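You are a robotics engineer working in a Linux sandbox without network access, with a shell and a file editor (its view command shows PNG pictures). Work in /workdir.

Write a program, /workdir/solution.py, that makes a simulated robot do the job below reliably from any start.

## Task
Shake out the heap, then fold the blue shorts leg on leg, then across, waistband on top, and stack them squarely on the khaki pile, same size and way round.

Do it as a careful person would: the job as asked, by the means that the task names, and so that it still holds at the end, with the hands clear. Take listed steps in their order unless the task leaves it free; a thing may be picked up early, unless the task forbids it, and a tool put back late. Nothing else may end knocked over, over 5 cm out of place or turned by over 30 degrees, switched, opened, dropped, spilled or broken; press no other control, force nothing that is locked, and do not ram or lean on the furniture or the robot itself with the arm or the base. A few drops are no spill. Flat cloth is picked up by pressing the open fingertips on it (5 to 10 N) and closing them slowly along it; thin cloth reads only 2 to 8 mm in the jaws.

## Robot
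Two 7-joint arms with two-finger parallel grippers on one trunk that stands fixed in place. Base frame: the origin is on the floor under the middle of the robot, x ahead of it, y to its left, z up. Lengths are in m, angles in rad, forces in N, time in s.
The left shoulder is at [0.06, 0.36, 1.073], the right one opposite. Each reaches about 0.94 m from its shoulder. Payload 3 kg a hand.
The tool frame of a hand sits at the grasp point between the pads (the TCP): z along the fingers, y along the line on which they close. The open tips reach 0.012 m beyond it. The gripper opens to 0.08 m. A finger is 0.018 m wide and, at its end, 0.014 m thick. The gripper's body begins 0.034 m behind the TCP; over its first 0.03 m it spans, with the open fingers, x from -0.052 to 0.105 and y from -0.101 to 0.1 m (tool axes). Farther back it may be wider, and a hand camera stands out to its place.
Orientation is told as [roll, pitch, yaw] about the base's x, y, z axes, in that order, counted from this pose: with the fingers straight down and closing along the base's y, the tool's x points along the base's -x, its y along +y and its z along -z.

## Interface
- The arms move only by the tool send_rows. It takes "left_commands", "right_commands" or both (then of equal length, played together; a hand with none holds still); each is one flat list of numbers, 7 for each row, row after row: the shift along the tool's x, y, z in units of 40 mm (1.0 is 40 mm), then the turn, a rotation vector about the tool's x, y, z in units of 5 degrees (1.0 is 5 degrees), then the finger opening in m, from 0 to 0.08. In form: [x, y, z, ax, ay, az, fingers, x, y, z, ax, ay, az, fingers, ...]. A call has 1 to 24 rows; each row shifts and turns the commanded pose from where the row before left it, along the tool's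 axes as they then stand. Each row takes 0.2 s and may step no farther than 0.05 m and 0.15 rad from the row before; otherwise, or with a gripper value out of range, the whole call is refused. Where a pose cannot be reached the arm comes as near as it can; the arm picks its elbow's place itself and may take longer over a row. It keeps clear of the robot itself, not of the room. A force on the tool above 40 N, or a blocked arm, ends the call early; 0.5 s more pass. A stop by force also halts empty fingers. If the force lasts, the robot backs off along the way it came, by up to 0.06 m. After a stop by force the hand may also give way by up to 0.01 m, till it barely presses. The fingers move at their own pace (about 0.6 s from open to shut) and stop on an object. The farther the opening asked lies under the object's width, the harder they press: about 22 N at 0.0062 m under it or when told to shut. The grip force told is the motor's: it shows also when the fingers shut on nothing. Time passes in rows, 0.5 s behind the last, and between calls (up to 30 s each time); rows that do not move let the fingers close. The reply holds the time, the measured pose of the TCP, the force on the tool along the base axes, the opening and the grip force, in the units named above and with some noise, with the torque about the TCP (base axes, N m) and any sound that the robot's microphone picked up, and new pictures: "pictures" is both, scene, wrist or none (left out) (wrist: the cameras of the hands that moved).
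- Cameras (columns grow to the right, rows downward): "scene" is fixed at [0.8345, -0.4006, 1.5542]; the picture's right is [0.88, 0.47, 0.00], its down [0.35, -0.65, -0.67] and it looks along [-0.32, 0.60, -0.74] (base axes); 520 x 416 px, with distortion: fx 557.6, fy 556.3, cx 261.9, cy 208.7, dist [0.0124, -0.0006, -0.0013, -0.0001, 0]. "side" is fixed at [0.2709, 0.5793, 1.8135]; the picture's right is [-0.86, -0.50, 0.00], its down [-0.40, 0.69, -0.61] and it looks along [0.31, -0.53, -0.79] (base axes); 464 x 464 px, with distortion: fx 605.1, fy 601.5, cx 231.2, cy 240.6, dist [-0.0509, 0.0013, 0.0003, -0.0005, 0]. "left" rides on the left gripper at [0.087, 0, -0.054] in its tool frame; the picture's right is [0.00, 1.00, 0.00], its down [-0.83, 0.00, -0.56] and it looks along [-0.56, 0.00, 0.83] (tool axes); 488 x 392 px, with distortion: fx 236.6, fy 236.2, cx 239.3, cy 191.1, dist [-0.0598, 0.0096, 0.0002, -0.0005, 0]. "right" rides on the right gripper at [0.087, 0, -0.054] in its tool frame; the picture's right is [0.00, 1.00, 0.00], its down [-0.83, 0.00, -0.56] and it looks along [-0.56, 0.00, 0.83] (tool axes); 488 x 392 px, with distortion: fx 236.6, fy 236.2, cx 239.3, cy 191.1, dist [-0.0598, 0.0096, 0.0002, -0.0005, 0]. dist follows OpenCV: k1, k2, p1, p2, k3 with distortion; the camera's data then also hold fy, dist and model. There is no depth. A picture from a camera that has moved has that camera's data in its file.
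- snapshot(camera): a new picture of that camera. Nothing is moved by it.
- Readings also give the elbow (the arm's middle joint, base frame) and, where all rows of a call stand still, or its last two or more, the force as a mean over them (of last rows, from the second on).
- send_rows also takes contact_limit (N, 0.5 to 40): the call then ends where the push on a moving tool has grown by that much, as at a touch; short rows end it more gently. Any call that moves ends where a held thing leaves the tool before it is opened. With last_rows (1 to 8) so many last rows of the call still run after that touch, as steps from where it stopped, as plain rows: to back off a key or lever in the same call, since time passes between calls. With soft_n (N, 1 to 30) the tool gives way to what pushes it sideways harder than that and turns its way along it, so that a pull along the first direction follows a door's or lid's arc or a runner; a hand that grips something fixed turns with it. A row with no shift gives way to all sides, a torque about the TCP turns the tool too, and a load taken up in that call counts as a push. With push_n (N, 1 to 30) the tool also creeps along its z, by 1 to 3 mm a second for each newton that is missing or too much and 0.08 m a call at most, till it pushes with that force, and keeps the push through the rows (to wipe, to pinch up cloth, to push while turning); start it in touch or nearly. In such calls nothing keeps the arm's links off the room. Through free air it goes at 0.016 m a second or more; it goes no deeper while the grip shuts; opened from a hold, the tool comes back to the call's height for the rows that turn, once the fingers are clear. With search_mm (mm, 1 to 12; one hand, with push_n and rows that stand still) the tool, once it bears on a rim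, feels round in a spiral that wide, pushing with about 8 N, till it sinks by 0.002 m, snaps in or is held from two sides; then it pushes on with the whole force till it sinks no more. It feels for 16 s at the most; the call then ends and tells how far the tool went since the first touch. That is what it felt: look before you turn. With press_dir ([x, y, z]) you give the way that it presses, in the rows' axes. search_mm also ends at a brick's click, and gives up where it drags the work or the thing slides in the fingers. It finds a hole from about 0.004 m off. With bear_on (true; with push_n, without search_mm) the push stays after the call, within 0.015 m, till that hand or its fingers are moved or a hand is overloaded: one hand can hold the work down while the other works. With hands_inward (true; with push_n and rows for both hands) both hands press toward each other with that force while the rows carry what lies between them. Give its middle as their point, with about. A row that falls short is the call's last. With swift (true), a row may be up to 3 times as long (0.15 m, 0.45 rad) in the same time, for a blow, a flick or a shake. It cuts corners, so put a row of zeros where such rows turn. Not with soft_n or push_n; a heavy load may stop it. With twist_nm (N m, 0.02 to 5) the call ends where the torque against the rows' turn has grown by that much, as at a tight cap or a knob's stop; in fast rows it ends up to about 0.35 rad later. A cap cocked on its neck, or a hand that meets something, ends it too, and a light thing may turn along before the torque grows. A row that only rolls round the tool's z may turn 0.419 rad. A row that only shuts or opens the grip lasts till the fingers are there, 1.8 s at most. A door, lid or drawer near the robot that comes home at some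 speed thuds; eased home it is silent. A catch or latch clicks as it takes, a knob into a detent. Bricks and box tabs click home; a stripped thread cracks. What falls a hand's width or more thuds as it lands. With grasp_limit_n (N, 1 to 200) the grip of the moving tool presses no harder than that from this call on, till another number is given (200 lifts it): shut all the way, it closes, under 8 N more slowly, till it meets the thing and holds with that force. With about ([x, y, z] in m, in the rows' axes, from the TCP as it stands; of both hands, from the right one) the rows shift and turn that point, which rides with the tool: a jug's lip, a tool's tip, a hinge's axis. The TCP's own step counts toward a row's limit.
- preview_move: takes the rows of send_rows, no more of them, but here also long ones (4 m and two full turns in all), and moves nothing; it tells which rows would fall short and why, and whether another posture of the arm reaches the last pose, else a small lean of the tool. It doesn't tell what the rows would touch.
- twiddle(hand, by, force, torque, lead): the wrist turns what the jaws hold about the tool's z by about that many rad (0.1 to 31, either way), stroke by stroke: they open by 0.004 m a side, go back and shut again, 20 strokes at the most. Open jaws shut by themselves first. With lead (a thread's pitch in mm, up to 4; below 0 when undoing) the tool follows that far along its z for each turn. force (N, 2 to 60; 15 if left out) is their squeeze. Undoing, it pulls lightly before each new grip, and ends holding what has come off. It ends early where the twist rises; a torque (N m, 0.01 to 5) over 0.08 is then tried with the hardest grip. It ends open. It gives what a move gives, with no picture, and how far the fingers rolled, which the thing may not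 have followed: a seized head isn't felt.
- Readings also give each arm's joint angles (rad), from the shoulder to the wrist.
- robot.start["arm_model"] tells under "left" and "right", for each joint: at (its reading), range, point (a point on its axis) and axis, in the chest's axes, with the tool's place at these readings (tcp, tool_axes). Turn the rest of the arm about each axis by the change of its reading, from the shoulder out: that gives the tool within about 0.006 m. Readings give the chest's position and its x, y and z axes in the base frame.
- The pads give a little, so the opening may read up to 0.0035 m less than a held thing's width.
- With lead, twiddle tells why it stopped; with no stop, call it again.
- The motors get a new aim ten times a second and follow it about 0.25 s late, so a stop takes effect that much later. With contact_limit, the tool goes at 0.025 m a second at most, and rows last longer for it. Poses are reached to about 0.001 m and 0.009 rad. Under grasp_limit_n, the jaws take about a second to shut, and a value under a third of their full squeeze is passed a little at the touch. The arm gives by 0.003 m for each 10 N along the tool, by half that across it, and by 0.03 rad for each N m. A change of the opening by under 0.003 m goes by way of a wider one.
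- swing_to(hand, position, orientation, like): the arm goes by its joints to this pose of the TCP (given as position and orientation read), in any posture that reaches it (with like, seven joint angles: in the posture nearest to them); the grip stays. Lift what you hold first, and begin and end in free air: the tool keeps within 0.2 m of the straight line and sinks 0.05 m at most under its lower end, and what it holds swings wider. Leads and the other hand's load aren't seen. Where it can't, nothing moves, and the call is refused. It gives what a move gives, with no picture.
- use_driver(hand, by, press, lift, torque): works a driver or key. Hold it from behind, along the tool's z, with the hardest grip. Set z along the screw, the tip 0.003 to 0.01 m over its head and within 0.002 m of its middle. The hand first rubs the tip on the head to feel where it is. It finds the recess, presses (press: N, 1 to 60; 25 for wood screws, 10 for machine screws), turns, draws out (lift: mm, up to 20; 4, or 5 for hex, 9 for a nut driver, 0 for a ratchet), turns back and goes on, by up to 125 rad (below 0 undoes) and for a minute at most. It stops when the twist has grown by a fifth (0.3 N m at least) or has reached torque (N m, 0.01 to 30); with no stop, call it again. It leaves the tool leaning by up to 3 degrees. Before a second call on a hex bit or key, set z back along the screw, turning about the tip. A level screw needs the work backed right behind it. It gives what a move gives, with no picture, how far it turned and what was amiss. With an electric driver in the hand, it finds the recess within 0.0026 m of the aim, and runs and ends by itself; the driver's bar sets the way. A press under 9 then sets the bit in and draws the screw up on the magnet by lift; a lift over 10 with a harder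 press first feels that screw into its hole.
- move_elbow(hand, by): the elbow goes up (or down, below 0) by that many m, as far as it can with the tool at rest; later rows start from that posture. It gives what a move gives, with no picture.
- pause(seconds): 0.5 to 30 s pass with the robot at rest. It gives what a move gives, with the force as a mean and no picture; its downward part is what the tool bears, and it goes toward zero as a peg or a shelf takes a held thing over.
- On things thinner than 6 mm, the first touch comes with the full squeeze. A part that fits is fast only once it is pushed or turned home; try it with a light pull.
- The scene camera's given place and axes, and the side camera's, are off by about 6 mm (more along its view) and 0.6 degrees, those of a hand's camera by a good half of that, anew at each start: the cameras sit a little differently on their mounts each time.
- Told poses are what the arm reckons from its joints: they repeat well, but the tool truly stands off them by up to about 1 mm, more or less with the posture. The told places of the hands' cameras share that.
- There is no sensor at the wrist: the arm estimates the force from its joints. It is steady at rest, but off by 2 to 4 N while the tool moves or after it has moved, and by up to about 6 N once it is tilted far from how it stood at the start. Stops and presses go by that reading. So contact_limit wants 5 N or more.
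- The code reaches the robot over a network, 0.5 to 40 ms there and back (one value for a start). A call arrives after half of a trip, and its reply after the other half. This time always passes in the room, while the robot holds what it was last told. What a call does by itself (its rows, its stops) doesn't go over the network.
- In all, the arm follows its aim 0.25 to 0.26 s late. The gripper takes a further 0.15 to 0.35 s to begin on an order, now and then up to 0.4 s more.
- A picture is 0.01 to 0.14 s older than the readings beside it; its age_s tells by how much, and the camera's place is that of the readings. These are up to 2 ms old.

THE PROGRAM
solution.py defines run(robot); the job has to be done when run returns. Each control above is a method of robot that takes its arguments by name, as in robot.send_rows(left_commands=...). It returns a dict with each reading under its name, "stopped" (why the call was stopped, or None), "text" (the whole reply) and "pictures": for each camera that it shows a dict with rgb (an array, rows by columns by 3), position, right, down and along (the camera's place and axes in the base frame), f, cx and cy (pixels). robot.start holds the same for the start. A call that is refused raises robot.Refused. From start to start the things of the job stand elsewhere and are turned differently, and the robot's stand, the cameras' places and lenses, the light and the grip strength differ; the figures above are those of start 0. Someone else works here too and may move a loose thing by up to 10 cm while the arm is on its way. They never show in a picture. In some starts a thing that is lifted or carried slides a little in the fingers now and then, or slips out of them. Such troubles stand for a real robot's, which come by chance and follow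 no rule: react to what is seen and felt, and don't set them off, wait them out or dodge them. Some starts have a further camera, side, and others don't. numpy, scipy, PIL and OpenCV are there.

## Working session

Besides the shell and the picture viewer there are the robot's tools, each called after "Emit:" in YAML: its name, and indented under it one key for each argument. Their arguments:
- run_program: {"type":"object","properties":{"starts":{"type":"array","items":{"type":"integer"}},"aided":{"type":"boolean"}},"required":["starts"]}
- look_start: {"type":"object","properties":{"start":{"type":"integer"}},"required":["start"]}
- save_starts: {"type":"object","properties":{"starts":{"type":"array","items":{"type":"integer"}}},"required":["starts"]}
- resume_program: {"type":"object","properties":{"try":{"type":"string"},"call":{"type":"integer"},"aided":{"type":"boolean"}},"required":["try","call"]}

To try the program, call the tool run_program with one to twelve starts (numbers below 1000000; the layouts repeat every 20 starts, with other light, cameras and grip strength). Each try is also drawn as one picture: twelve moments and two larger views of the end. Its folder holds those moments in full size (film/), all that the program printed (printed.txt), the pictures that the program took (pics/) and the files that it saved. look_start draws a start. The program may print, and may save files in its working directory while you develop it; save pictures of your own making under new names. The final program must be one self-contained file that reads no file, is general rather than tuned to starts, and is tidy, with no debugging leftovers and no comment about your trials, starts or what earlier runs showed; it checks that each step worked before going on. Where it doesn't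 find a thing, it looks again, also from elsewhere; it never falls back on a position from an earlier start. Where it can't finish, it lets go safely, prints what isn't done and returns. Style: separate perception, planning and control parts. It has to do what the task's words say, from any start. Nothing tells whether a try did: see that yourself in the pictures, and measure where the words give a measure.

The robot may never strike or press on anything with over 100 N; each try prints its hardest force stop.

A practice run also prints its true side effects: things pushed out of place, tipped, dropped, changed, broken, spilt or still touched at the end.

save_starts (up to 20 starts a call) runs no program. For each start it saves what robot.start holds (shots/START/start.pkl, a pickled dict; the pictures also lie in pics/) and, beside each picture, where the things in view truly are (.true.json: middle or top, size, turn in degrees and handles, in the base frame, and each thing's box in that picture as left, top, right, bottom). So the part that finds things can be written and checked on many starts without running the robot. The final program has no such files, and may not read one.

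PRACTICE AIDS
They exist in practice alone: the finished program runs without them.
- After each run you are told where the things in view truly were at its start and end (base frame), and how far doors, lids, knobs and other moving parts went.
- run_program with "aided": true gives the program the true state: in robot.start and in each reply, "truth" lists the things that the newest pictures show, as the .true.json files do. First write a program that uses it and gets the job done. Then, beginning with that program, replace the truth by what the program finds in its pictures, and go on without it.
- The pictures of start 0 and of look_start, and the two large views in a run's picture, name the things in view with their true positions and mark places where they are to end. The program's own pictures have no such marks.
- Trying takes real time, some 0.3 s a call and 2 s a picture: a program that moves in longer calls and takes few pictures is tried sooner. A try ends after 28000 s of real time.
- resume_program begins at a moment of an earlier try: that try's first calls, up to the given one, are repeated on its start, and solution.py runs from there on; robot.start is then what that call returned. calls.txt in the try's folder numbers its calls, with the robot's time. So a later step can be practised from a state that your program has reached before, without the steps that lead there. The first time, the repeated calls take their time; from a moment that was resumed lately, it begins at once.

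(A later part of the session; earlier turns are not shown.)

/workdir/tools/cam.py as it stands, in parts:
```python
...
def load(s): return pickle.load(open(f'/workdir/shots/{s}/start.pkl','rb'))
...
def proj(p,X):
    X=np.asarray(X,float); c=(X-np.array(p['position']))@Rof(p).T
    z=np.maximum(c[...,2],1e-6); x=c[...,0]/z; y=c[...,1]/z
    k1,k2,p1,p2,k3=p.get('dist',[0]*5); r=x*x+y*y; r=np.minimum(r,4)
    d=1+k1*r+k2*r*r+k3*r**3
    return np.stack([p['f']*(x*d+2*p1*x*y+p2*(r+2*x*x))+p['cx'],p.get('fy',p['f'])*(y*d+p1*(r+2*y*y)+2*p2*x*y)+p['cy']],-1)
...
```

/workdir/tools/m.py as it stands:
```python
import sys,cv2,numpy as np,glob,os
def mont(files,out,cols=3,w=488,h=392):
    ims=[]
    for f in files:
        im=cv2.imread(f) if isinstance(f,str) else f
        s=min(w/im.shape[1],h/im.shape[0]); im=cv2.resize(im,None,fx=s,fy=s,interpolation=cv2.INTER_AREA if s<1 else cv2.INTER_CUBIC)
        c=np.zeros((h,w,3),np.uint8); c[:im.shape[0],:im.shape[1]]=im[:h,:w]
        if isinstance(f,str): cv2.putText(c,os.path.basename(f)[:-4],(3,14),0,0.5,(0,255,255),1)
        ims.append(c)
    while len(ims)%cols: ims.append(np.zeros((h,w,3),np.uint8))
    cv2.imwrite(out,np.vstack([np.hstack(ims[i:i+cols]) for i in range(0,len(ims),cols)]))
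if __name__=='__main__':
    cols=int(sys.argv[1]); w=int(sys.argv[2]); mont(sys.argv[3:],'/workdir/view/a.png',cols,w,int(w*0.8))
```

View /workdir/view/a.png

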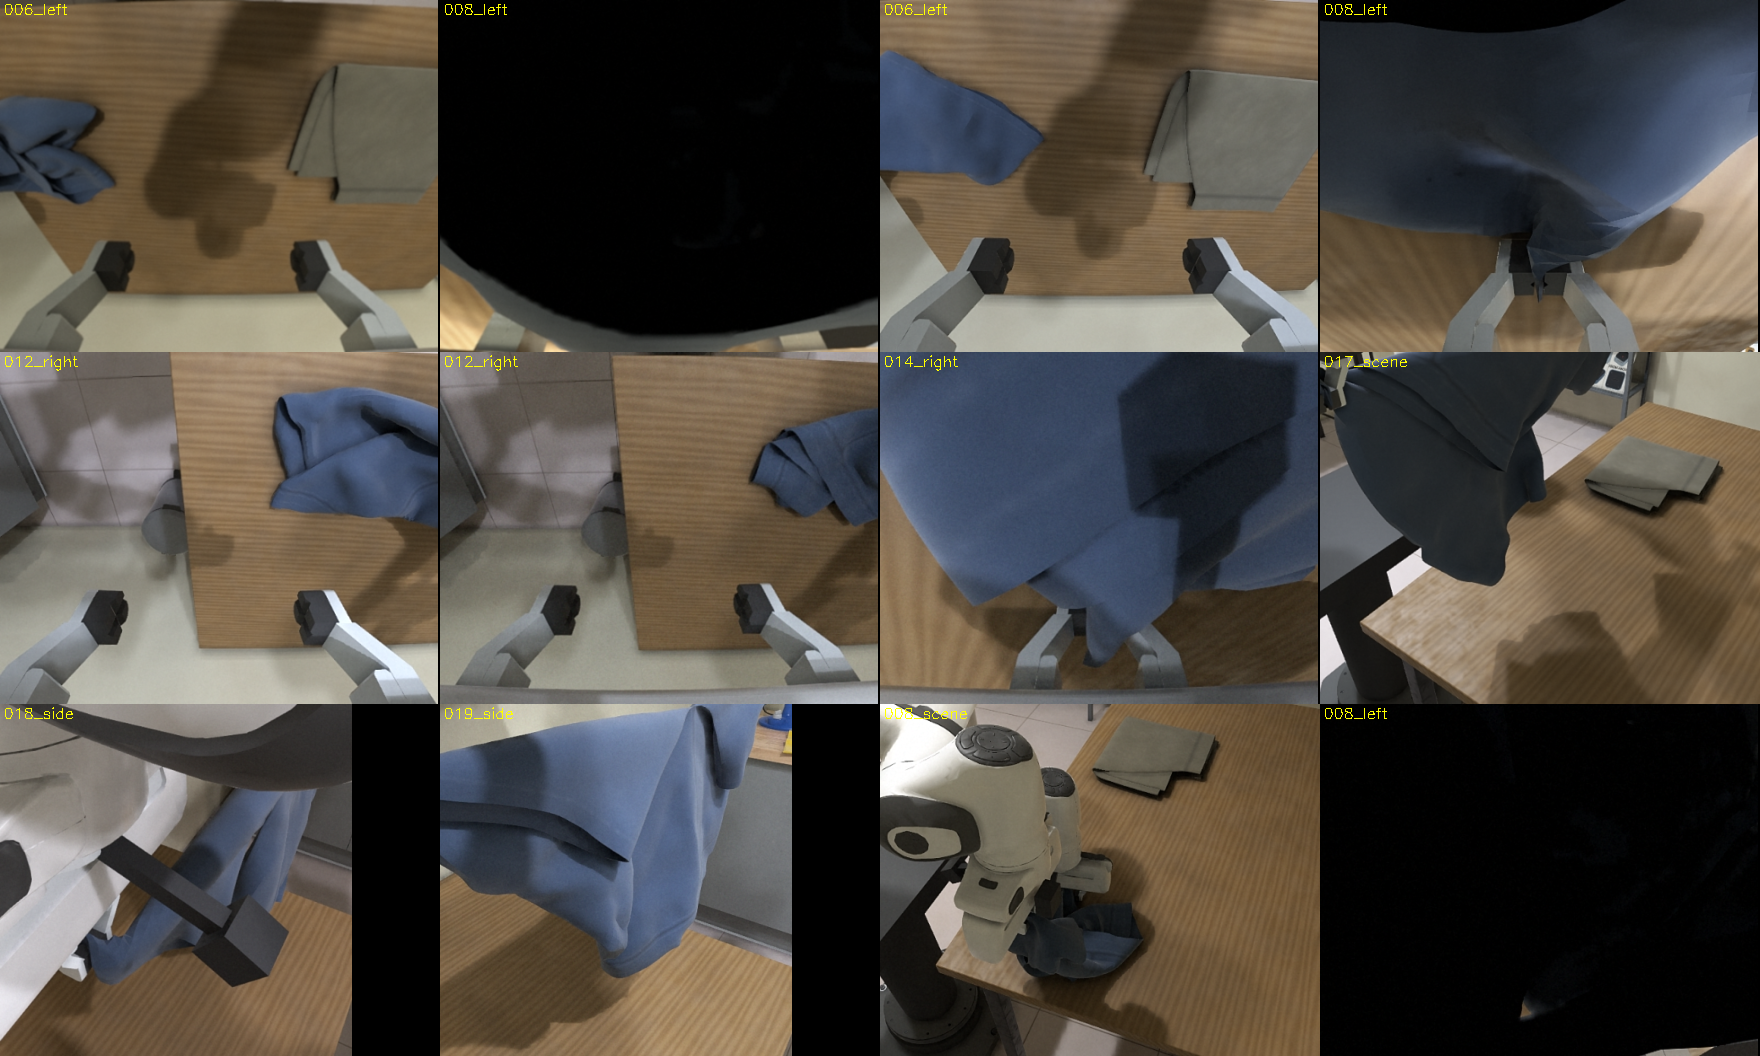

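```bash
cd /workdir; cat > dev/b2.py <<'E'
import numpy as np, cv2, time, pickle, json, sys, os
from scipy.spatial.transform import Rotation as Rot
sys.path.insert(0,'/workdir/tools')
from cam import proj,ray,hit,tri
R0=np.diag([-1.,1.,-1.]); HANDS=('left','right'); TZ=0.75; PI=np.pi
SH={'left':np.array([0.06,0.36,1.073]),'right':np.array([0.06,-0.36,1.073])}
_log=open('log.txt','a',buffering=1)
def log(*a): print(*a,file=_log)
def rpy(r=0,p=0,y=0): return Rot.from_euler('xyz',[r,p,y]).as_matrix()@R0
def unit(v): v=np.array(v,float); return v/np.linalg.norm(v)
def lean(d,deg,yaw=0):
    d=unit(d[:2]); return Rot.from_rotvec(np.array([d[1],-d[0],0])*np.radians(deg)).as_matrix()@rpy(0,0,yaw)
def outward(h,p,deg,yaw=0): return lean(np.array(p[:2])-SH[h][:2],deg,yaw)
def reach_pose(h,p,yaw):
    r=np.linalg.norm(np.array(p[:2])-SH[h][:2]); return outward(h,p,float(np.clip((r-0.76)/0.1*30,0,40)),yaw)
def other(h): return 'left' if h=='right' else 'right'
YAW={'left':-PI/2,'right':PI/2}
def wrap(a,ref=0,per=2*PI): return (a-ref+per/2)%per-per/2+ref
class Bot:
    def __init__(s,robot):
        s.r=robot; s.last=robot.start; s.grip={h:(0.08 if robot.start[h+'_finger_gap']>0.03 else 0.) for h in HANDS}; s.n=0
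        s.cmd={h:s.pose(h) for h in HANDS}; s.T=None; s.k=0; s.note(robot.start)
    def pose(s,h): return np.array(s.last[h+'_position']),rpy(*s.last[h+'_orientation'])
    def gap(s,h): return s.last[h+'_finger_gap']
    def note(s,o):
        for t in o.get('truth',[]):
            if 'blue' in t['name']:
                s.T=t; log('   T',t['own_corners'],'neck',t['neck'],'open',t['lies_open'],'top',t['top_z'],'c',t['centre'])
    def go(s,left=None,right=None,step=0.048,turn=0.145,n=None,pictures=None,**kw):
        if step>0.05: kw['swift']=True; turn=max(turn,0.3)
        W={h:(w if isinstance(w,list) else [w]) for h,w in(('left',left),('right',right)) if w is not None}
        m=max(len(w) for w in W.values()); N=[1]*m if n is None else list(n) if isinstance(n,list) else [n]*m
        for h in W:
            p,R=s.cmd[h]; g=s.grip[h]; out=[]
            for i in range(m):
                q,Q,G=(tuple(W[h][i])+(None,)*3)[:3] if i<len(W[h]) else (None,)*3
                q=p if q is None else np.array(q,float); Q=R if Q is None else Q; g=g if G is None else G
                N[i]=max(N[i],int(np.ceil(np.linalg.norm(q-p)/step)),int(np.ceil(Rot.from_matrix(R.T@Q).magnitude()/turn)));p,R=q,Q
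                out.append((q,Q,g))
            W[h]=out
        RW={}
        for h,w in W.items():
            p,R=s.cmd[h]; RW[h]=[]
            for (q,Q,g),k in zip(w,N):
                rv=Rot.from_matrix(R.T@Q).as_rotvec()/k; d=(q-p)/k
                for i in range(k):
                    row=[*(R.T@d/0.04),*(rv/np.radians(5)),g]; R=R@Rot.from_rotvec(rv).as_matrix(); p=p+d
                    RW[h].append((row,p,R,g))
        T=sum(N)
        for i in range(0,T,24):
            a={h+'_commands':[float(v) for r in rw[i:i+24] for v in r[0]] for h,rw in RW.items()}
            if pictures and i+24>=T: a['pictures']=pictures
            for h,rw in RW.items(): _,p,R,g=rw[i:i+24][-1]; s.cmd[h]=(p,R); s.grip[h]=g
            s.call('send_rows',**a,**kw)
            for h in W:
                p,R=s.pose(h); e=np.linalg.norm(p-s.cmd[h][0])
                if e>0.003: log('    off',h,np.round(p-s.cmd[h][0],4),round(Rot.from_matrix(R.T@s.cmd[h][1]).magnitude(),3))
                if s.last['stopped'] or e>0.012: s.cmd[h]=(p,R)
                elif 'push_n' in kw: s.cmd[h]=(p+R[:,2]*0.0003*kw['push_n'],R)
            if s.last['stopped']: break
        return s.last
    def call(s,name,**kw):
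        t=time.time(); o=getattr(s.r,name)(**kw); s.n+=1
        if 'left_position' in o: s.last=o
        L=s.last; nr=len(kw.get('left_commands',kw.get('right_commands',[])))//7
        log(f"#{s.n} {name[:4]} {nr}r real {time.time()-t:.0f} t {L['clock']} L{L['left_position']} g{L['left_finger_gap']} F{L['left_wrist_force']} R{L['right_position']} g{L['right_finger_gap']} F{L['right_wrist_force']}")
        for l in o['text'].split('\n'):
            if not l.startswith(('left','right','chest','clock','taken','stops so')): log('    |',l[:300])
        s.note(o)
        return o
    def snap(s,cam): return s.call('snapshot',camera=cam)['pictures'][cam]
    def keep(s,tag,pics,**extra):
        s.k+=1; pickle.dump(dict(pics=pics,truth=s.T,cmd=s.cmd,**extra),open(f'k{s.k:02d}_{tag}.pkl','wb')); log('KEEP',s.k,tag)
def blue(rgb):
    f=cv2.GaussianBlur(rgb.astype(np.float32),(0,0),0.8)
    return ((f[...,2]-f[...,0])/(f[...,2]+f[...,0]+10)>0.05)
X0,X1,Y0,Y1,RES=0.2,1.0,-0.3,0.85,0.002
GX,GY=np.meshgrid(np.arange(X1,X0,-RES),np.arange(Y1,Y0,-RES),indexing='ij')
def hand_free(p):
    m=np.ones(p['rgb'].shape[:2],np.uint8)
    cv2.fillPoly(m,[np.array([[0,392],[0,360],[105,245],[168,245],[168,325],[110,362],[375,362],[312,325],[312,245],[380,245],[488,360],[488,392]])],0)
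    return m
def top_mask(pics,z=TZ+0.004):
    yes=np.zeros(GX.shape,bool); no=yes.copy()
    for p in pics:
        uv=proj(p,np.stack([GX,GY,np.full_like(GX,z)],-1)).astype(np.float32)
        seen=cv2.remap(hand_free(p),uv[...,0],uv[...,1],cv2.INTER_NEAREST)>0
        m=cv2.remap(blue(p['rgb']).astype(np.float32),uv[...,0],uv[...,1],cv2.INTER_LINEAR)>0.5
        yes|=seen&m; no|=seen&~m
    m=cv2.morphologyEx((yes&~no).astype(np.uint8),cv2.MORPH_OPEN,np.ones((3,3),np.uint8))
    n,l=cv2.connectedComponents(m); on=(GX>0.29)&(GY>-0.15)
    if n<2: return m>0
    return l==1+np.argmax(np.bincount(l[on],minlength=n)[1:])
def pts(m): return np.c_[GX[m],GY[m]]
def tip(X,d):
    s=X@d; t=X[s>s.max()-0.003]; t=t[np.argmin(np.linalg.norm(t-np.median(t,0),axis=1))]
    return t,unit(t-X[np.linalg.norm(X-t,axis=1)<0.06].mean(0))
def pinch(b,G,opening=0.06,mode='push',z0=TZ+0.0165,pictures=None):
    P={h:np.array([g[0][0],g[0][1],z0]) for h,g in G.items()}; R={h:reach_pose(h,P[h],g[1]) for h,g in G.items()}
    b.go(**{h:[(P[h]+[0,0,0.07],R[h],opening),(P[h]+[0,0,0.02],),(P[h]+[0,0,0.005],),(P[h],)] for h in G},step=0.08)
    gs=list(np.linspace(opening,0,5)[1:])
    if mode=='push':
        return b.go(**{h:[(None,)]*3+[(P[h]+[0.0002*(i%2==0),0,0],None,g) for i,g in enumerate(gs)]+[(None,)]*2 for h in G},push_n=6,pictures=pictures)
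    for h in G:
        z=b.pose(h)[0][2]; P[h][2]=z-0.002 if z>z0+0.001 else TZ+0.0122
    return b.go(**{h:[(P[h],),(None,)]+[(P[h]+[0.0002*(i%2==0),0,0],None,g) for i,g in enumerate(gs)]+[(None,)]*2 for h in G},pictures=pictures)
def survey(b,tag,**extra):
    b.go(left=([0.44,0.33,1.17],lean([-1,0],8,0)),right=([0.44,-0.02,1.17],lean([-1,0],8,0)),step=0.1,pictures='both')
    pics=[b.last['pictures'][h] for h in HANDS]; b.keep(tag,b.last['pictures'],**extra); return top_mask(pics)
def hold(x,yc,z,w,deg=0): return dict(left=([x,yc+w/2,z],lean([1,0],deg,-PI/2)),right=([x,yc-w/2,z],lean([1,0],deg,PI/2)))
def path(*hs): return {h:[a[h] for a in hs] for h in HANDS}
def stretch(b,w0,w1,yc=0.17,z=1.27,x=0.42):
    b.go(**hold(x,yc,z,w0),step=0.08)
    b.go(**hold(x,yc,z,w1),contact_limit=5,pictures='both')
    return b.pose('left')[0][1]-b.pose('right')[0][1]
def shake(b,w,yc=0.17,z=1.27,x=0.42):
    b.go(**path(*[hold(x+dx,yc,z+dz,w) for dx,dz in[(0.06,0.06),(-0.03,-0.04),(0.06,0.06),(-0.03,-0.04),(0,0)]]),step=0.14)
def lay(b,w,yc=0.17,L=0.44,x1=0.75):
    b.go(**path(hold(0.30,yc,TZ+L+0.03,w),hold(0.30,yc,TZ+L-0.05,w),hold(x1-0.08,yc,TZ+0.08,w,10),hold(x1,yc,TZ+0.025,w,15)))
    P={h:b.cmd[h][0] for h in HANDS}
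    b.go(**{h:[(None,None,0.05),(P[h]+[0.02,0,0.03],),(P[h]+[0,0,0.12],None,0.08)] for h in HANDS})
    return P
E
cat > solution.py <<'E'
import sys,os
sys.path.insert(0,'/workdir/dev')
from b2 import *
def camyaw(u,h): return wrap(np.arctan2(-u[1],-u[0]),YAW[h])
def first(b,rng,mode):
    m=survey(b,'heap'); X=pts(m); c=X.mean(0)+rng.uniform(-0.04,0.04,2)-[0.01,0]
    b.go(left=([0.42,0.48,1.1],rpy()),right=[([*c,0.93],rpy()),([*c,0.805],rpy())],step=0.08)
    b.go(right=[([c[0],c[1],0.8048],None,0.0),(None,),(None,)])
    b.go(right=[([0.5,0.2,1.33],outward('right',[.5,.15],25)),([0.5,0.2,1.22],),([0.5,0.2,1.36],),([0.5,0.2,1.22],),([0.5,0.2,1.33],)],step=0.14)
    b.go(right=[([0.5,0.22,1.22],),([0.5,-0.15,0.98],rpy())],left=[(None,),([0.42,0.3,1.05],rpy())],step=0.07,pictures='both'); b.keep('tip1',b.last['pictures'])
    t,u=tip(pts(top_mask([b.last['pictures']['left']])),np.array([0,1.]))
    yaw=np.clip(camyaw(u,'left'),-PI/2-0.5,-PI/2+0.9)
    pinch(b,{'left':(t-u*0.025,yaw)},mode=mode,pictures='wrist')
    b.go(left=[([0.5,0.25,1.15],rpy(0,0,-PI/2)),(None,),([0.48,0.1,1.52],outward('left',[.48,.1],55,-PI/2))],right=[([0.5,-0.05,1.0],rpy()),([0.5,-0.051,1.0],None,0.08),([0.42,-0.25,1.1],rpy())],n=[1,3,1],step=0.09)
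    b.go(left=[([0.5,0.0,1.43],outward('left',[.48,.1],45,-PI/2)),([0.5,0.40,1.13],rpy(0,0,-PI/2))],right=[(None,),([0.42,-0.1,1.05],rpy())],step=0.07,pictures='both'); b.keep('tip2',b.last['pictures'])
    t,u=tip(pts(top_mask([b.last['pictures']['right']])),np.array([0,-1.]))
    yaw=np.clip(camyaw(u,'right'),PI/2-0.9,PI/2+0.7)
    pinch(b,{'right':(t-u*0.025,yaw)},mode=mode,pictures='wrist')
def run(robot):
    b=Bot(robot); seed=int(robot.start['left_position'][0]*1e4); rng=np.random.default_rng(seed); mode=['push','pos'][seed%2]; log(mode)
    first(b,rng,mode)
    w=stretch(b,0.57,0.72,z=1.22); b.keep('hold',b.last['pictures']); w-=0.015
    shake(b,w,z=1.22); P=lay(b,w,0.185,0.40)
    for it in range(2):
        m=survey(b,'laid',rel=P); X=pts(m); C=np.array(b.T['own_corners'])[:,:2]
        held=[int(np.argmin(np.linalg.norm(C-P[h][:2],axis=1))) for h in HANDS]; log('held',held); print(mode,'held',held,round(w,3),b.T['lies_open'])
        if sorted(held) in([0,2],[1,3]): pair=(1,2) if 2 in held else (0,3)
        else: pair=(2,3)
        pair=sorted(pair,key=lambda i:-C[i][1]+0.3*C[i][0]*0); G={}
        for h,i in zip(HANDS,pair):
            u=unit(C[i]-X[np.linalg.norm(X-C[i],axis=1)<0.06].mean(0)) if (np.linalg.norm(X-C[i],axis=1)<0.06).any() else unit(C[i]-X.mean(0))
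            e=C[i]-C[pair[0]+pair[1]-i]
            G[h]=(C[i]-u*0.028,camyaw(unit(e),h))
        log(G); pinch(b,G,opening=0.05,mode=mode,pictures='wrist')
        ww=0.34 if sorted(pair)==[2,3] else 0.42
        b.go(**{h:(b.cmd[h][0]+[-0.03,0,0.15],) for h in HANDS},step=0.08)
        w=stretch(b,ww-0.05,ww+0.06,yc=0.14,z=1.27 if ww<0.4 else 1.38); b.keep('hold',b.last['pictures']); w-=0.01
        shake(b,w,0.14,z=1.27 if ww<0.4 else 1.38); P=lay(b,w,0.14,0.44 if ww<0.4 else 0.55,0.76)
        if ww<0.4: break
    survey(b,'flat',rel=P); print(round(w,3),b.T['lies_open'])
E
cd /tmp && python3 -c "
import sys; sys.path.insert(0,'/workdir'); import solution"
```

```text
(no output)
```

Emit:
run_program:
  starts: [0,1,2,3,6,8,10,11,13,15]
  aided: true

```text
start 0: the program ran to its end; ended at 115 s after 35 calls; force stops 0; side effects: none; picture: runs/005_start0/film.png
truly, at the start (base frame, m): blue work shorts middle [0.557, 0.116, 0.781], its own corners (two of the hem, then the upper outer ends) [[0.603, 0.096, 0.752], [0.589, 0.225, 0.751], [0.473, 0.234, 0.755], [0.458, 0.078, 0.752]], the middle of its top edge [0.53, 0.191, 0.751], 19% lying open
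truly, at the end (base frame, m): blue work shorts middle [0.557, 0.201, 0.754], its own corners (two of the hem, then the upper outer ends) [[0.79, -0.091, 0.77], [0.252, 0.062, 0.697], [0.443, 0.437, 0.758], [0.761, 0.373, 0.764]], the middle of its top edge [0.614, 0.405, 0.754], 78% lying open
pos held [3, 1] 0.611 0.6
pos held [3, 0] 0.428 0.78
0.386 0.78

start 1: the program ran to its end; ended at 84 s after 26 calls; force stops 0; side effects: none; picture: runs/005_start1/film.png
truly, at the start (base frame, m): blue work shorts middle [0.553, 0.125, 0.781], its own corners (two of the hem, then the upper outer ends) [[0.506, 0.145, 0.752], [0.521, 0.015, 0.751], [0.637, 0.006, 0.755], [0.652, 0.162, 0.752]], the middle of its top edge [0.58, 0.049, 0.752], 19% lying open
truly, at the end (base frame, m): blue work shorts middle [0.569, 0.138, 0.754], its own corners (two of the hem, then the upper outer ends) [[0.331, 0.421, 0.764], [0.339, -0.168, 0.763], [0.787, -0.052, 0.766], [0.777, 0.325, 0.773]], the middle of its top edge [0.802, 0.14, 0.761], 92% lying open
pos held [0, 1] 0.675 0.67
0.341 0.92

start 2: the program ran to its end; ended at 89 s after 26 calls; force stops 0; side effects: none; picture: runs/005_start2/film.png
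truly, at the start (base frame, m): blue work shorts middle [0.557, 0.116, 0.781], its own corners (two of the hem, then the upper outer ends) [[0.603, 0.096, 0.752], [0.589, 0.225, 0.751], [0.473, 0.235, 0.755], [0.457, 0.079, 0.752]], the middle of its top edge [0.53, 0.192, 0.751], 19% lying open
truly, at the end (base frame, m): blue work shorts middle [0.419, -0.116, 0.675], its own corners (two of the hem, then the upper outer ends) [[0.428, 0.063, 0.751], [0.531, -0.153, 0.354], [0.425, -0.133, 0.639], [0.32, 0.044, 0.759]], the middle of its top edge [0.329, -0.108, 0.751], 27% lying open
pos held [0, 1] 0.605 0.34
0.389 0.27

start 3: the program ran to its end; ended at 85 s after 26 calls; force stops 0; side effects: none; picture: runs/005_start3/film.png
truly, at the start (base frame, m): blue work shorts middle [0.557, 0.116, 0.781], its own corners (two of the hem, then the upper outer ends) [[0.603, 0.096, 0.752], [0.589, 0.225, 0.751], [0.473, 0.235, 0.755], [0.457, 0.079, 0.752]], the middle of its top edge [0.53, 0.192, 0.751], 19% lying open
truly, at the end (base frame, m): blue work shorts middle [0.58, 0.129, 0.754], its own corners (two of the hem, then the upper outer ends) [[0.339, 0.407, 0.765], [0.355, -0.169, 0.763], [0.791, -0.054, 0.781], [0.784, 0.32, 0.776]], the middle of its top edge [0.815, 0.136, 0.757], 93% lying open
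pos held [0, 1] 0.559 0.54
0.349 0.93

start 6: the program crashed; ended at 57 s after 17 calls; force stops 0; side effects: shorts on the floor; picture: runs/005_start6/film.png
truly, at the start (base frame, m): blue work shorts middle [0.557, 0.116, 0.781], its own corners (two of the hem, then the upper outer ends) [[0.603, 0.096, 0.752], [0.589, 0.225, 0.751], [0.473, 0.235, 0.755], [0.457, 0.079, 0.752]], the middle of its top edge [0.53, 0.192, 0.751], 19% lying open; folded khaki shorts middle [0.545, 0.564, 0.774], turned -79.0 degrees; folded khaki shorts middle [0.539, 0.568, 0.758], turned -82.0 degrees
truly, at the end (base frame, m): blue work shorts middle [0.697, -0.189, 0.035], its own corners (two of the hem, then the upper outer ends) [[0.71, -0.258, 0.085], [0.626, -0.328, 0.001], [0.801, -0.14, 0.017], [0.721, -0.144, 0.028]], the middle of its top edge [0.706, -0.156, 0.001], 21% lying open
push held [2, 3] 0.703 0.21
solution.py:31: RuntimeWarning: Mean of empty slice.
  u=unit(C[i]-X[np.linalg.norm(X-C[i],axis=1)<0.06].mean(0)) if (np.linalg.norm(X-C[i],axis=1)<0.06).any() else unit(C[i]-X.mean(0))
  ret = um.true_divide(
Traceback (most recent call last):
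  File "solution.py", line 34, in run
    log(G); pinch(b,G,opening=0.05,mode=mode,pictures='wrist')
            ~~~~~^^^^^^^^^^^^^^^^^^^^^^^^^^^^^^^^^^^^^^^^^^^^^
  File "/workdir/dev/b2.py", line 100, in pinch
    b.go(**{h:[(P[h]+[0,0,0.07],R[h],opening),(P[h]+[0,0,0.02],),(P[h]+[0,0,0.005],),(P[h],)] for h in G},step=0.08)
    ~~~~^^^^^^^^^^^^^^^^^^^^^^^^^^^^^^^^^^^^^^^^^^^^^^^^^^^^^^^^^^^^^^^^^^^^^^^^^^^^^^^^^^^^^^^^^^^^^^^^^^^^^^^^^^^^
  File "/workdir/dev/b2.py", line 38, in go
    N[i]=max(N[i],int(np.ceil(np.linalg.norm(q-p)/step)),int(np.ceil(Rot.from_matrix(R.T@Q).magnitude()/turn)));p,R=q,Q
                  ~~~^^^^^^^^^^^^^^^^^^^^^^^^^^^^^^^^^^^
ValueError: cannot convert float NaN to integer

start 8: the program crashed; ended at 56 s after 17 calls; force stops 0; side effects: shorts on the floor; picture: runs/005_start8/film.png
truly, at the start (base frame, m): blue work shorts middle [0.557, 0.116, 0.781], its own corners (two of the hem, then the upper outer ends) [[0.603, 0.096, 0.752], [0.589, 0.225, 0.751], [0.473, 0.234, 0.755], [0.458, 0.078, 0.752]], the middle of its top edge [0.53, 0.191, 0.751], 19% lying open
truly, at the end (base frame, m): blue work shorts middle [0.684, -0.224, 0.031], its own corners (two of the hem, then the upper outer ends) [[0.768, -0.161, 0.001], [0.648, -0.433, 0.013], [0.621, -0.218, 0.001], [0.704, -0.194, 0.091]], the middle of its top edge [0.655, -0.127, 0.045], 26% lying open
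pos held [0, 0] 0.706 0.26
solution.py:31: RuntimeWarning: Mean of empty slice.
  u=unit(C[i]-X[np.linalg.norm(X-C[i],axis=1)<0.06].mean(0)) if (np.linalg.norm(X-C[i],axis=1)<0.06).any() else unit(C[i]-X.mean(0))
  ret = um.true_divide(
Traceback (most recent call last):
  File "solution.py", line 34, in run
    log(G); pinch(b,G,opening=0.05,mode=mode,pictures='wrist')
            ~~~~~^^^^^^^^^^^^^^^^^^^^^^^^^^^^^^^^^^^^^^^^^^^^^
  File "/workdir/dev/b2.py", line 100, in pinch
    b.go(**{h:[(P[h]+[0,0,0.07],R[h],opening),(P[h]+[0,0,0.02],),(P[h]+[0,0,0.005],),(P[h],)] for h in G},step=0.08)
    ~~~~^^^^^^^^^^^^^^^^^^^^^^^^^^^^^^^^^^^^^^^^^^^^^^^^^^^^^^^^^^^^^^^^^^^^^^^^^^^^^^^^^^^^^^^^^^^^^^^^^^^^^^^^^^^^
  File "/workdir/dev/b2.py", line 38, in go
    N[i]=max(N[i],int(np.ceil(np.linalg.norm(q-p)/step)),int(np.ceil(Rot.from_matrix(R.T@Q).magnitude()/turn)));p,R=q,Q
                  ~~~^^^^^^^^^^^^^^^^^^^^^^^^^^^^^^^^^^^
ValueError: cannot convert float NaN to integer

start 10: the program ran to its end; ended at 88 s after 26 calls; force stops 0; side effects: none; picture: runs/005_start10/film.png
truly, at the start (base frame, m): blue work shorts middle [0.553, 0.125, 0.781], its own corners (two of the hem, then the upper outer ends) [[0.506, 0.145, 0.752], [0.521, 0.015, 0.751], [0.637, 0.006, 0.755], [0.652, 0.162, 0.752]], the middle of its top edge [0.58, 0.049, 0.752], 19% lying open
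truly, at the end (base frame, m): blue work shorts middle [0.569, 0.149, 0.754], its own corners (two of the hem, then the upper outer ends) [[0.348, 0.45, 0.756], [0.325, -0.15, 0.76], [0.778, -0.048, 0.769], [0.784, 0.319, 0.772]], the middle of its top edge [0.801, 0.142, 0.755], 93% lying open
push held [0, 1] 0.672 0.68
0.34 0.93

start 11: the program ran to its end; ended at 115 s after 35 calls; force stops 0; side effects: none; picture: runs/005_start11/film.png
truly, at the start (base frame, m): blue work shorts middle [0.553, 0.124, 0.781], its own corners (two of the hem, then the upper outer ends) [[0.506, 0.144, 0.752], [0.521, 0.015, 0.751], [0.637, 0.006, 0.755], [0.652, 0.162, 0.752]], the middle of its top edge [0.58, 0.049, 0.752], 19% lying open
truly, at the end (base frame, m): blue work shorts middle [0.571, 0.192, 0.755], its own corners (two of the hem, then the upper outer ends) [[0.75, -0.106, 0.765], [0.291, 0.073, 0.666], [0.452, 0.433, 0.794], [0.78, 0.38, 0.772]], the middle of its top edge [0.638, 0.401, 0.772], 79% lying open
pos held [3, 1] 0.605 0.59
pos held [3, 0] 0.451 0.79
0.383 0.79

start 13: the program ran to its end; ended at 117 s after 35 calls; force stops 0; side effects: none; picture: runs/005_start13/film.png
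truly, at the start (base frame, m): blue work shorts middle [0.557, 0.116, 0.781], its own corners (two of the hem, then the upper outer ends) [[0.603, 0.096, 0.752], [0.589, 0.225, 0.751], [0.473, 0.234, 0.755], [0.458, 0.078, 0.752]], the middle of its top edge [0.53, 0.191, 0.751], 19% lying open; folded khaki shorts middle [0.546, 0.587, 0.774], turned -85.0 degrees; folded khaki shorts middle [0.539, 0.588, 0.758], turned -87.0 degrees
truly, at the end (base frame, m): blue work shorts middle [0.647, 0.044, 0.762], its own corners (two of the hem, then the upper outer ends) [[0.386, 0.122, 0.753], [0.442, -0.11, 0.763], [0.769, -0.019, 0.764], [0.787, 0.276, 0.794]], the middle of its top edge [0.692, 0.136, 0.76], 45% lying open
push held [3, 1] 0.608 0.57
push held [3, 0] 0.424 0.7
0.273 0.45

start 15: the program ran to its end; ended at 128 s after 35 calls; force stops 0; side effects: none; picture: runs/005_start15/film.png
truly, at the start (base frame, m): blue work shorts middle [0.553, 0.124, 0.781], its own corners (two of the hem, then the upper outer ends) [[0.506, 0.144, 0.752], [0.521, 0.015, 0.751], [0.637, 0.006, 0.755], [0.652, 0.162, 0.752]], the middle of its top edge [0.58, 0.049, 0.752], 19% lying open
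truly, at the end (base frame, m): blue work shorts middle [0.569, 0.152, 0.757], its own corners (two of the hem, then the upper outer ends) [[0.41, 0.351, 0.752], [0.312, -0.04, 0.751], [0.744, -0.019, 0.794], [0.778, 0.306, 0.781]], the middle of its top edge [0.808, 0.122, 0.76], 83% lying open
push held [3, 1] 0.626 0.32
push held [3, 3] 0.469 0.36
0.322 0.83
```

```bash
cd /workdir; cat > tools/kv.py <<'E'
import sys,glob,pickle,os
os.chdir('/tmp')
sys.path[:0]=['/workdir/tools','/workdir/dev']
from cam import *
from m import mont
from b2 import hand_free
def mosaic(pics,z=0.754,x0=0.2,x1=0.95,y0=-0.27,y1=0.63,res=0.002):
    xs=np.arange(x1,x0,-res); ys=np.arange(y1,y0,-res); X,Y=np.meshgrid(xs,ys,indexing='ij'); P=np.stack([X,Y,np.full_like(X,z)],-1)
    best=np.full(X.shape,1e9); out=np.zeros(X.shape+(3,),np.uint8)
    for p in pics:
        uv=proj(p,P).astype(np.float32); seen=cv2.remap(hand_free(p),uv[...,0],uv[...,1],cv2.INTER_NEAREST)>0
        seen&=((P-p['position'])@p['along'])>0.01
        d=np.where(seen,np.linalg.norm(P-p['position'],axis=-1),1e9); im=cv2.remap(p['rgb'],uv[...,0],uv[...,1],cv2.INTER_CUBIC)
        k=d<best; out[k]=im[k]; best=np.minimum(best,d)
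    out=(255*(out/255.)**0.75).astype(np.uint8)
    return out,(lambda q:(int(round((y1-q[1])/res)),int(round((x1-q[0])/res))))
def show(f,cams=None,**kw):
    d=pickle.load(open(f,'rb')); tag=f.split('_')[-1][:-4]
    if cams is None: cams={'tip1':['left'],'tip2':['right']}.get(tag,['left','right'])
    im,px=mosaic([d['pics'][c] for c in cams if c in d['pics']],**kw); im=im[...,::-1].copy()
    if d['truth']:
        for i,c in enumerate(d['truth']['own_corners']):
            if c[2]<0.85: cv2.circle(im,px(c),3,(0,0,255) if i<2 else (0,255,0),-1); cv2.putText(im,str(i),px(c),0,0.5,(255,255,255))
    cv2.putText(im,f.split('/')[-2][4:]+' '+f.split('/')[-1][:-4],(3,14),0,0.5,(0,255,255)); return im
if __name__=='__main__':
    cols=int(sys.argv[1]); w=int(sys.argv[2]); fs=[f for a in sys.argv[3:] for f in sorted(glob.glob('/workdir/runs/'+a))]
    mont([show(f) for f in fs],'/workdir/view/a.png',cols,w,int(w*0.834))
E
python3 tools/kv.py 5 390 '005_start*/k05_laid.pkl' '005_start*/k*_flat.pkl'
```

```text
(no output)
```

View /workdir/view/a.png

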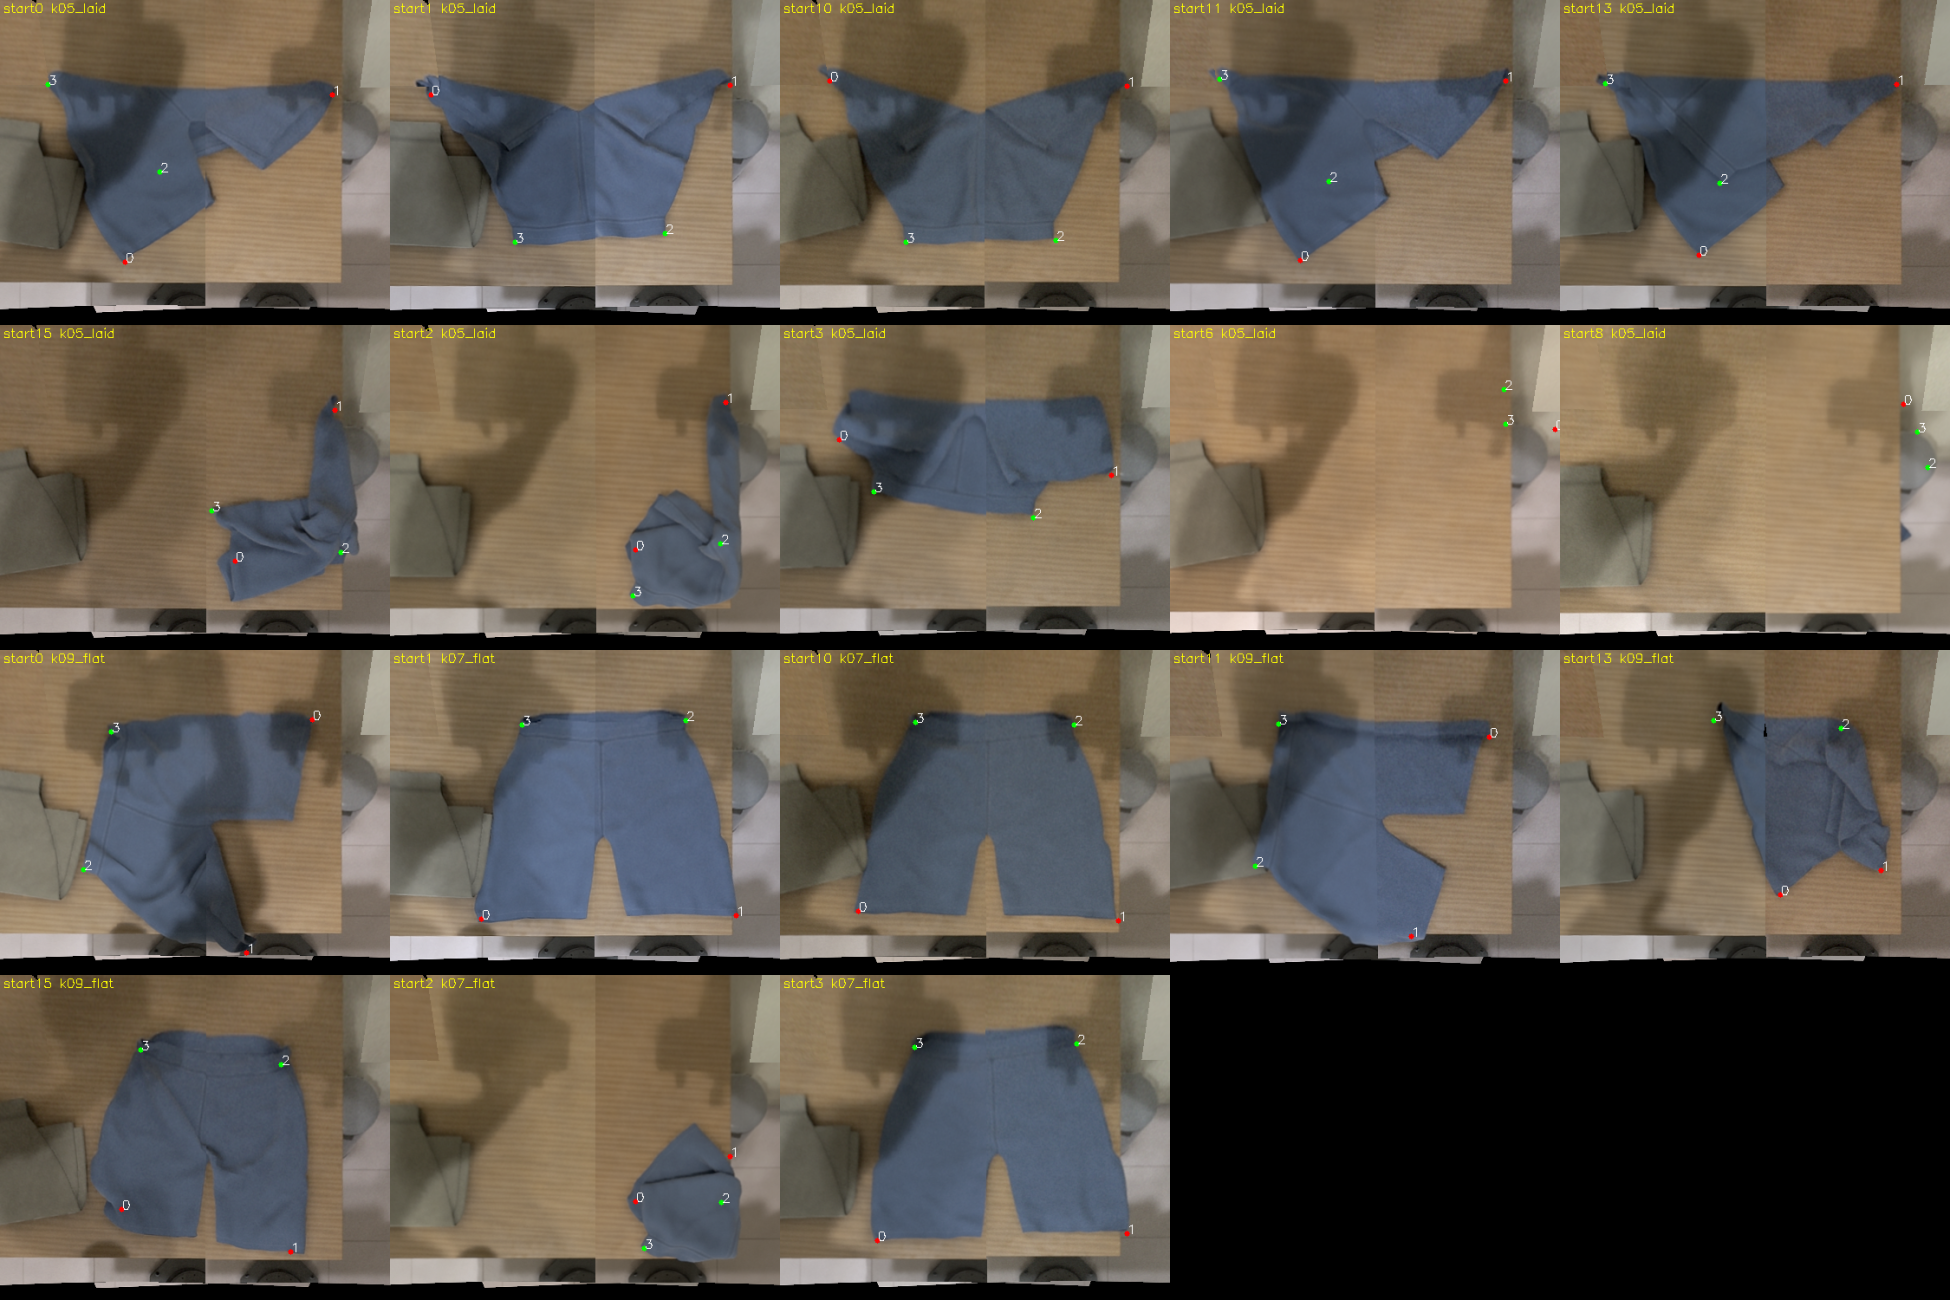

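```bash
cd /workdir/runs; for s in 2 6 8 15; do echo == $s; grep -v '^   T\|KEEP' 005_start$s/log.txt | sed -n '1p;5,19p' | cut -c1-175; done
```

```text
== 2
pos
#4 send 10r real 30 t 13.6 L[0.4206, 0.4807, 1.1003] g0.08 F[-1.2, 0.3, -2.3] R[0.5004, 0.1994, 1.3308] g0.005 F[-1.1, -0.5, -4.4]
#5 send 9r real 22 t 16.1 L[0.4203, 0.3007, 1.0513] g0.08 F[-1.6, -0.1, -1.3] R[0.5003, -0.1507, 0.98] g0.005 F[-1.8, 0.8, -2.8]
#6 send 9r real 15 t 18.5 L[0.4871, 0.1853, 0.7681] g0.0601 F[-0.6, 1.3, 1.9] R[0.5001, -0.1502, 0.9795] g0.0037 F[-1.9, 0.8, -3.2]
#7 send 8r real 60 t 28.3 L[0.4872, 0.1855, 0.7683] g0.0068 F[-2.0, -0.9, 3.8] R[0.4999, -0.1502, 0.9795] g0.0037 F[-1.2, 3.1, -2.6]
#8 send 13r real 49 t 33.2 L[0.4815, 0.1019, 1.5201] g0.0062 F[-0.3, 1.0, -3.5] R[0.42, -0.25, 1.0991] g0.0797 F[-0.2, 1.6, -1.0]
#9 send 10r real 19 t 35.9 L[0.5005, 0.4025, 1.1292] g0.0059 F[-0.5, -0.9, -3.1] R[0.4202, -0.1001, 1.0489] g0.0797 F[-0.8, 1.4, -1.9]
#10 send 10r real 16 t 38.4 L[0.5012, 0.4012, 1.1291] g0.0059 F[0.2, 0.0, -2.5] R[0.522, 0.1191, 0.7663] g0.0598 F[-1.4, 1.9, 0.7]
#11 send 8r real 51 t 47.2 L[0.501, 0.4012, 1.1292] g0.0059 F[-0.4, 0.1, -3.2] R[0.5226, 0.1197, 0.7657] g0.0047 F[-1.6, 0.9, 5.2]
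    off right [0.0014 0.0003 0.0035] 0.007
#12 send 7r real 18 t 49.3 L[0.4216, 0.4562, 1.2198] g0.0059 F[-0.9, -1.8, -3.0] R[0.4193, -0.1149, 1.2182] g0.0043 F[-1.7, 2.9, -3.6]
#13 send 2r real 20 t 51.1 L[0.4217, 0.4805, 1.22] g0.0 F[-0.2, 1.2, -1.7] R[0.4202, -0.1393, 1.2172] g0.0043 F[-0.5, 0.7, -2.6]
    | stopped in row 1 (left hand): the held thing left the tool; the commanded pose is now the measured one
    off left [ 0.0017 -0.0495  0.    ] 0.005
    off right [ 0.0002  0.0507 -0.0028] 0.001
#14 send 5r real 26 t 53.8 L[0.4183, 0.4714, 1.2221] g0.0 F[-1.2, 0.5, -1.9] R[0.4188, -0.1318, 1.2223] g0.0043 F[0.6, 1.1, -3.3]
== 6
push
#3 send 3r real 71 t 9.1 L[0.4201, 0.4798, 1.1] g0.0799 F[0.7, -0.2, -0.7] R[0.5414, 0.1318, 0.8051] g0.007 F[-0.9, 0.2, 1.5]
#4 send 10r real 36 t 12.2 L[0.4201, 0.48, 1.0999] g0.0799 F[-0.2, 0.5, -0.1] R[0.4997, 0.1995, 1.3309] g0.0067 F[0.4, 0.6, -4.2]
#5 send 9r real 22 t 14.5 L[0.4201, 0.3009, 1.0498] g0.0799 F[0.3, 0.4, -0.1] R[0.4998, -0.1503, 0.98] g0.0067 F[-1.4, 0.4, -2.3]
#6 send 10r real 18 t 17.1 L[0.5299, 0.0993, 0.7696] g0.0599 F[-2.1, -0.6, 8.3] R[0.4996, -0.15, 0.9802] g0.0067 F[0.3, -0.1, -2.5]
    off left [ 0.0009 -0.0007  0.0031] 0.005
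#7 send 9r real 76 t 25.8 L[0.5297, 0.0992, 0.7696] g0.0063 F[0.9, 1.8, 6.0] R[0.4996, -0.1499, 0.9801] g0.0067 F[-0.7, 0.3, -3.5]
    off left [ 0.0007 -0.0008  0.0031] 0.001
#8 send 13r real 32 t 28.1 L[0.4997, 0.2508, 1.15] g0.0 F[-1.6, -0.5, -2.6] R[0.5004, -0.0503, 1.0] g0.0799 F[0.1, 1.0, -0.4]
    | stopped in row 7 (left hand): the held thing left the tool; the commanded pose is now the measured one
    off left [ 0.0197  0.1508 -0.37  ] 0.958
    off right [ 0.0804  0.1997 -0.1   ] 0.004
#9 send 14r real 9 t 31.4 L[0.499, 0.3993, 1.1295] g0.0 F[-1.7, -2.2, 0.4] R[0.4194, -0.0999, 1.0498] g0.0799 F[-0.8, -1.4, -2.9]
#10 send 9r real 7 t 33.8 L[0.4999, 0.3997, 1.1301] g0.0 F[-0.6, -1.4, -0.3] R[0.5581, 0.0438, 0.7685] g0.0599 F[-0.5, 1.0, 1.7]
#11 send 9r real 27 t 37.1 L[0.4998, 0.3997, 1.1301] g0.0 F[-0.1, -1.9, -0.8] R[0.5586, 0.0442, 0.7684] g0.0059 F[-1.0, 0.7, 5.3]
    off right [0.0019 0.0018 0.0019] 0.009
== 8
pos
#4 send 10r real 33 t 9.2 L[0.4196, 0.4803, 1.1] g0.08 F[0.8, 0.1, 1.1] R[0.5002, 0.1997, 1.3304] g0.0043 F[1.7, 2.6, -2.9]
#5 send 9r real 22 t 11.5 L[0.4198, 0.3006, 1.0505] g0.08 F[-0.5, 2.4, 2.4] R[0.4993, -0.1497, 0.9803] g0.0043 F[-0.4, 1.7, -1.6]
#6 send 9r real 16 t 13.8 L[0.4807, 0.1686, 0.7672] g0.06 F[0.2, 1.5, 2.1] R[0.5001, -0.1496, 0.9803] g0.0043 F[1.1, -0.3, -3.2]
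#7 send 8r real 57 t 21.7 L[0.4814, 0.1686, 0.7667] g0.0082 F[1.6, 1.1, 11.5] R[0.4999, -0.1496, 0.9803] g0.0043 F[-0.5, 1.3, -2.5]
    off left [ 0.0009 -0.0004  0.0045] 0.005
#8 send 13r real 34 t 24.2 L[0.4999, 0.25, 1.1507] g0.0 F[-0.9, 2.8, 0.3] R[0.5001, -0.0502, 1.0007] g0.08 F[-0.8, -0.2, -1.4]
    | stopped in row 7 (left hand): the held thing left the tool; the commanded pose is now the measured one
    off left [ 0.0199  0.15   -0.3693] 0.962
    off right [ 0.0801  0.1998 -0.0993] 0.003
#9 send 14r real 10 t 27.7 L[0.5002, 0.4008, 1.13] g0.0 F[-0.6, 1.4, 0.5] R[0.42, -0.1, 1.0499] g0.08 F[0.3, 1.5, -0.1]
#10 send 10r real 6 t 30.3 L[0.5003, 0.3998, 1.1302] g0.0 F[0.1, 1.8, 0.7] R[0.5711, 0.0207, 0.7674] g0.0598 F[-1.3, 0.7, 3.4]
#11 send 8r real 57 t 38.0 L[0.5001, 0.3998, 1.1303] g0.0 F[0.0, 0.2, -0.4] R[0.5723, 0.0209, 0.7665] g0.0067 F[-2.5, 0.8, 10.2]
    off right [0.0018 0.0011 0.0043] 0.008
#12 send 7r real 23 t 40.5 L[0.4202, 0.4557, 1.2202] g0.0 F[0.9, 1.8, 2.3] R[0.4198, -0.1151, 1.2197] g0.0035 F[0.0, 1.5, -3.0]
#13 send 2r real 22 t 44.0 L[0.4205, 0.5308, 1.2202] g0.0 F[-0.5, 0.0, 1.0] R[0.4199, -0.1899, 1.2197] g0.0035 F[0.5, 2.6, -3.7]
== 15
push
#4 send 10r real 35 t 9.9 L[0.4197, 0.4799, 1.1002] g0.0801 F[1.2, -1.0, 1.0] R[0.5002, 0.2002, 1.3287] g0.0039 F[0.1, -1.4, -0.8]
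#5 send 9r real 28 t 13.0 L[0.4199, 0.3008, 1.0504] g0.0801 F[0.8, -0.4, -0.9] R[0.5004, -0.149, 0.9807] g0.0039 F[-0.1, 0.2, -1.3]
#6 send 9r real 19 t 16.1 L[0.498, 0.2216, 0.7672] g0.06 F[1.2, 0.7, -0.1] R[0.5004, -0.149, 0.9805] g0.0039 F[-0.3, 0.8, -1.8]
#7 send 9r real 51 t 24.5 L[0.4996, 0.221, 0.7659] g0.0066 F[1.1, 0.4, 6.3] R[0.5003, -0.1491, 0.9805] g0.0039 F[-0.2, 0.7, -1.3]
#8 send 13r real 39 t 29.2 L[0.4859, 0.102, 1.5186] g0.006 F[-2.5, -0.3, -2.0] R[0.4208, -0.2489, 1.101] g0.0801 F[0.1, 0.7, -1.0]
    off left [ 0.0059  0.002  -0.0014] 0.009
#9 send 10r real 30 t 32.5 L[0.5021, 0.3996, 1.1298] g0.0057 F[-0.2, 0.1, -1.2] R[0.4201, -0.1014, 1.0499] g0.0801 F[0.9, 1.1, -0.3]
#10 send 10r real 15 t 35.1 L[0.5024, 0.3998, 1.1304] g0.0057 F[0.2, -0.2, -2.1] R[0.5228, 0.0568, 0.767] g0.06 F[-0.6, 0.4, 1.0]
#11 send 9r real 25 t 39.7 L[0.5024, 0.3997, 1.1304] g0.0057 F[-0.1, -0.3, -1.9] R[0.5228, 0.0574, 0.7652] g0.0048 F[-0.8, 0.5, 4.7]
#12 send 7r real 20 t 42.4 L[0.4234, 0.4563, 1.2202] g0.0057 F[1.4, -2.0, 0.1] R[0.4214, -0.1144, 1.2191] g0.0042 F[-1.1, 1.4, -2.0]
    off left [0.0034 0.0013 0.0002] 0.009
#13 send 2r real 23 t 44.8 L[0.4236, 0.4913, 1.2209] g0.0 F[0.4, 0.6, -0.5] R[0.4208, -0.1499, 1.2192] g0.0042 F[0.2, 0.6, -2.3]
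    | stopped in row 2 (right hand): the force on the tool changed by as much as was asked; the commanded pose now lies on the row's line, as far along as the tool got
    off left [ 0.0036 -0.0387  0.0009] 0.008
    off right [ 0.0008  0.0401 -0.0008] 0.004
```

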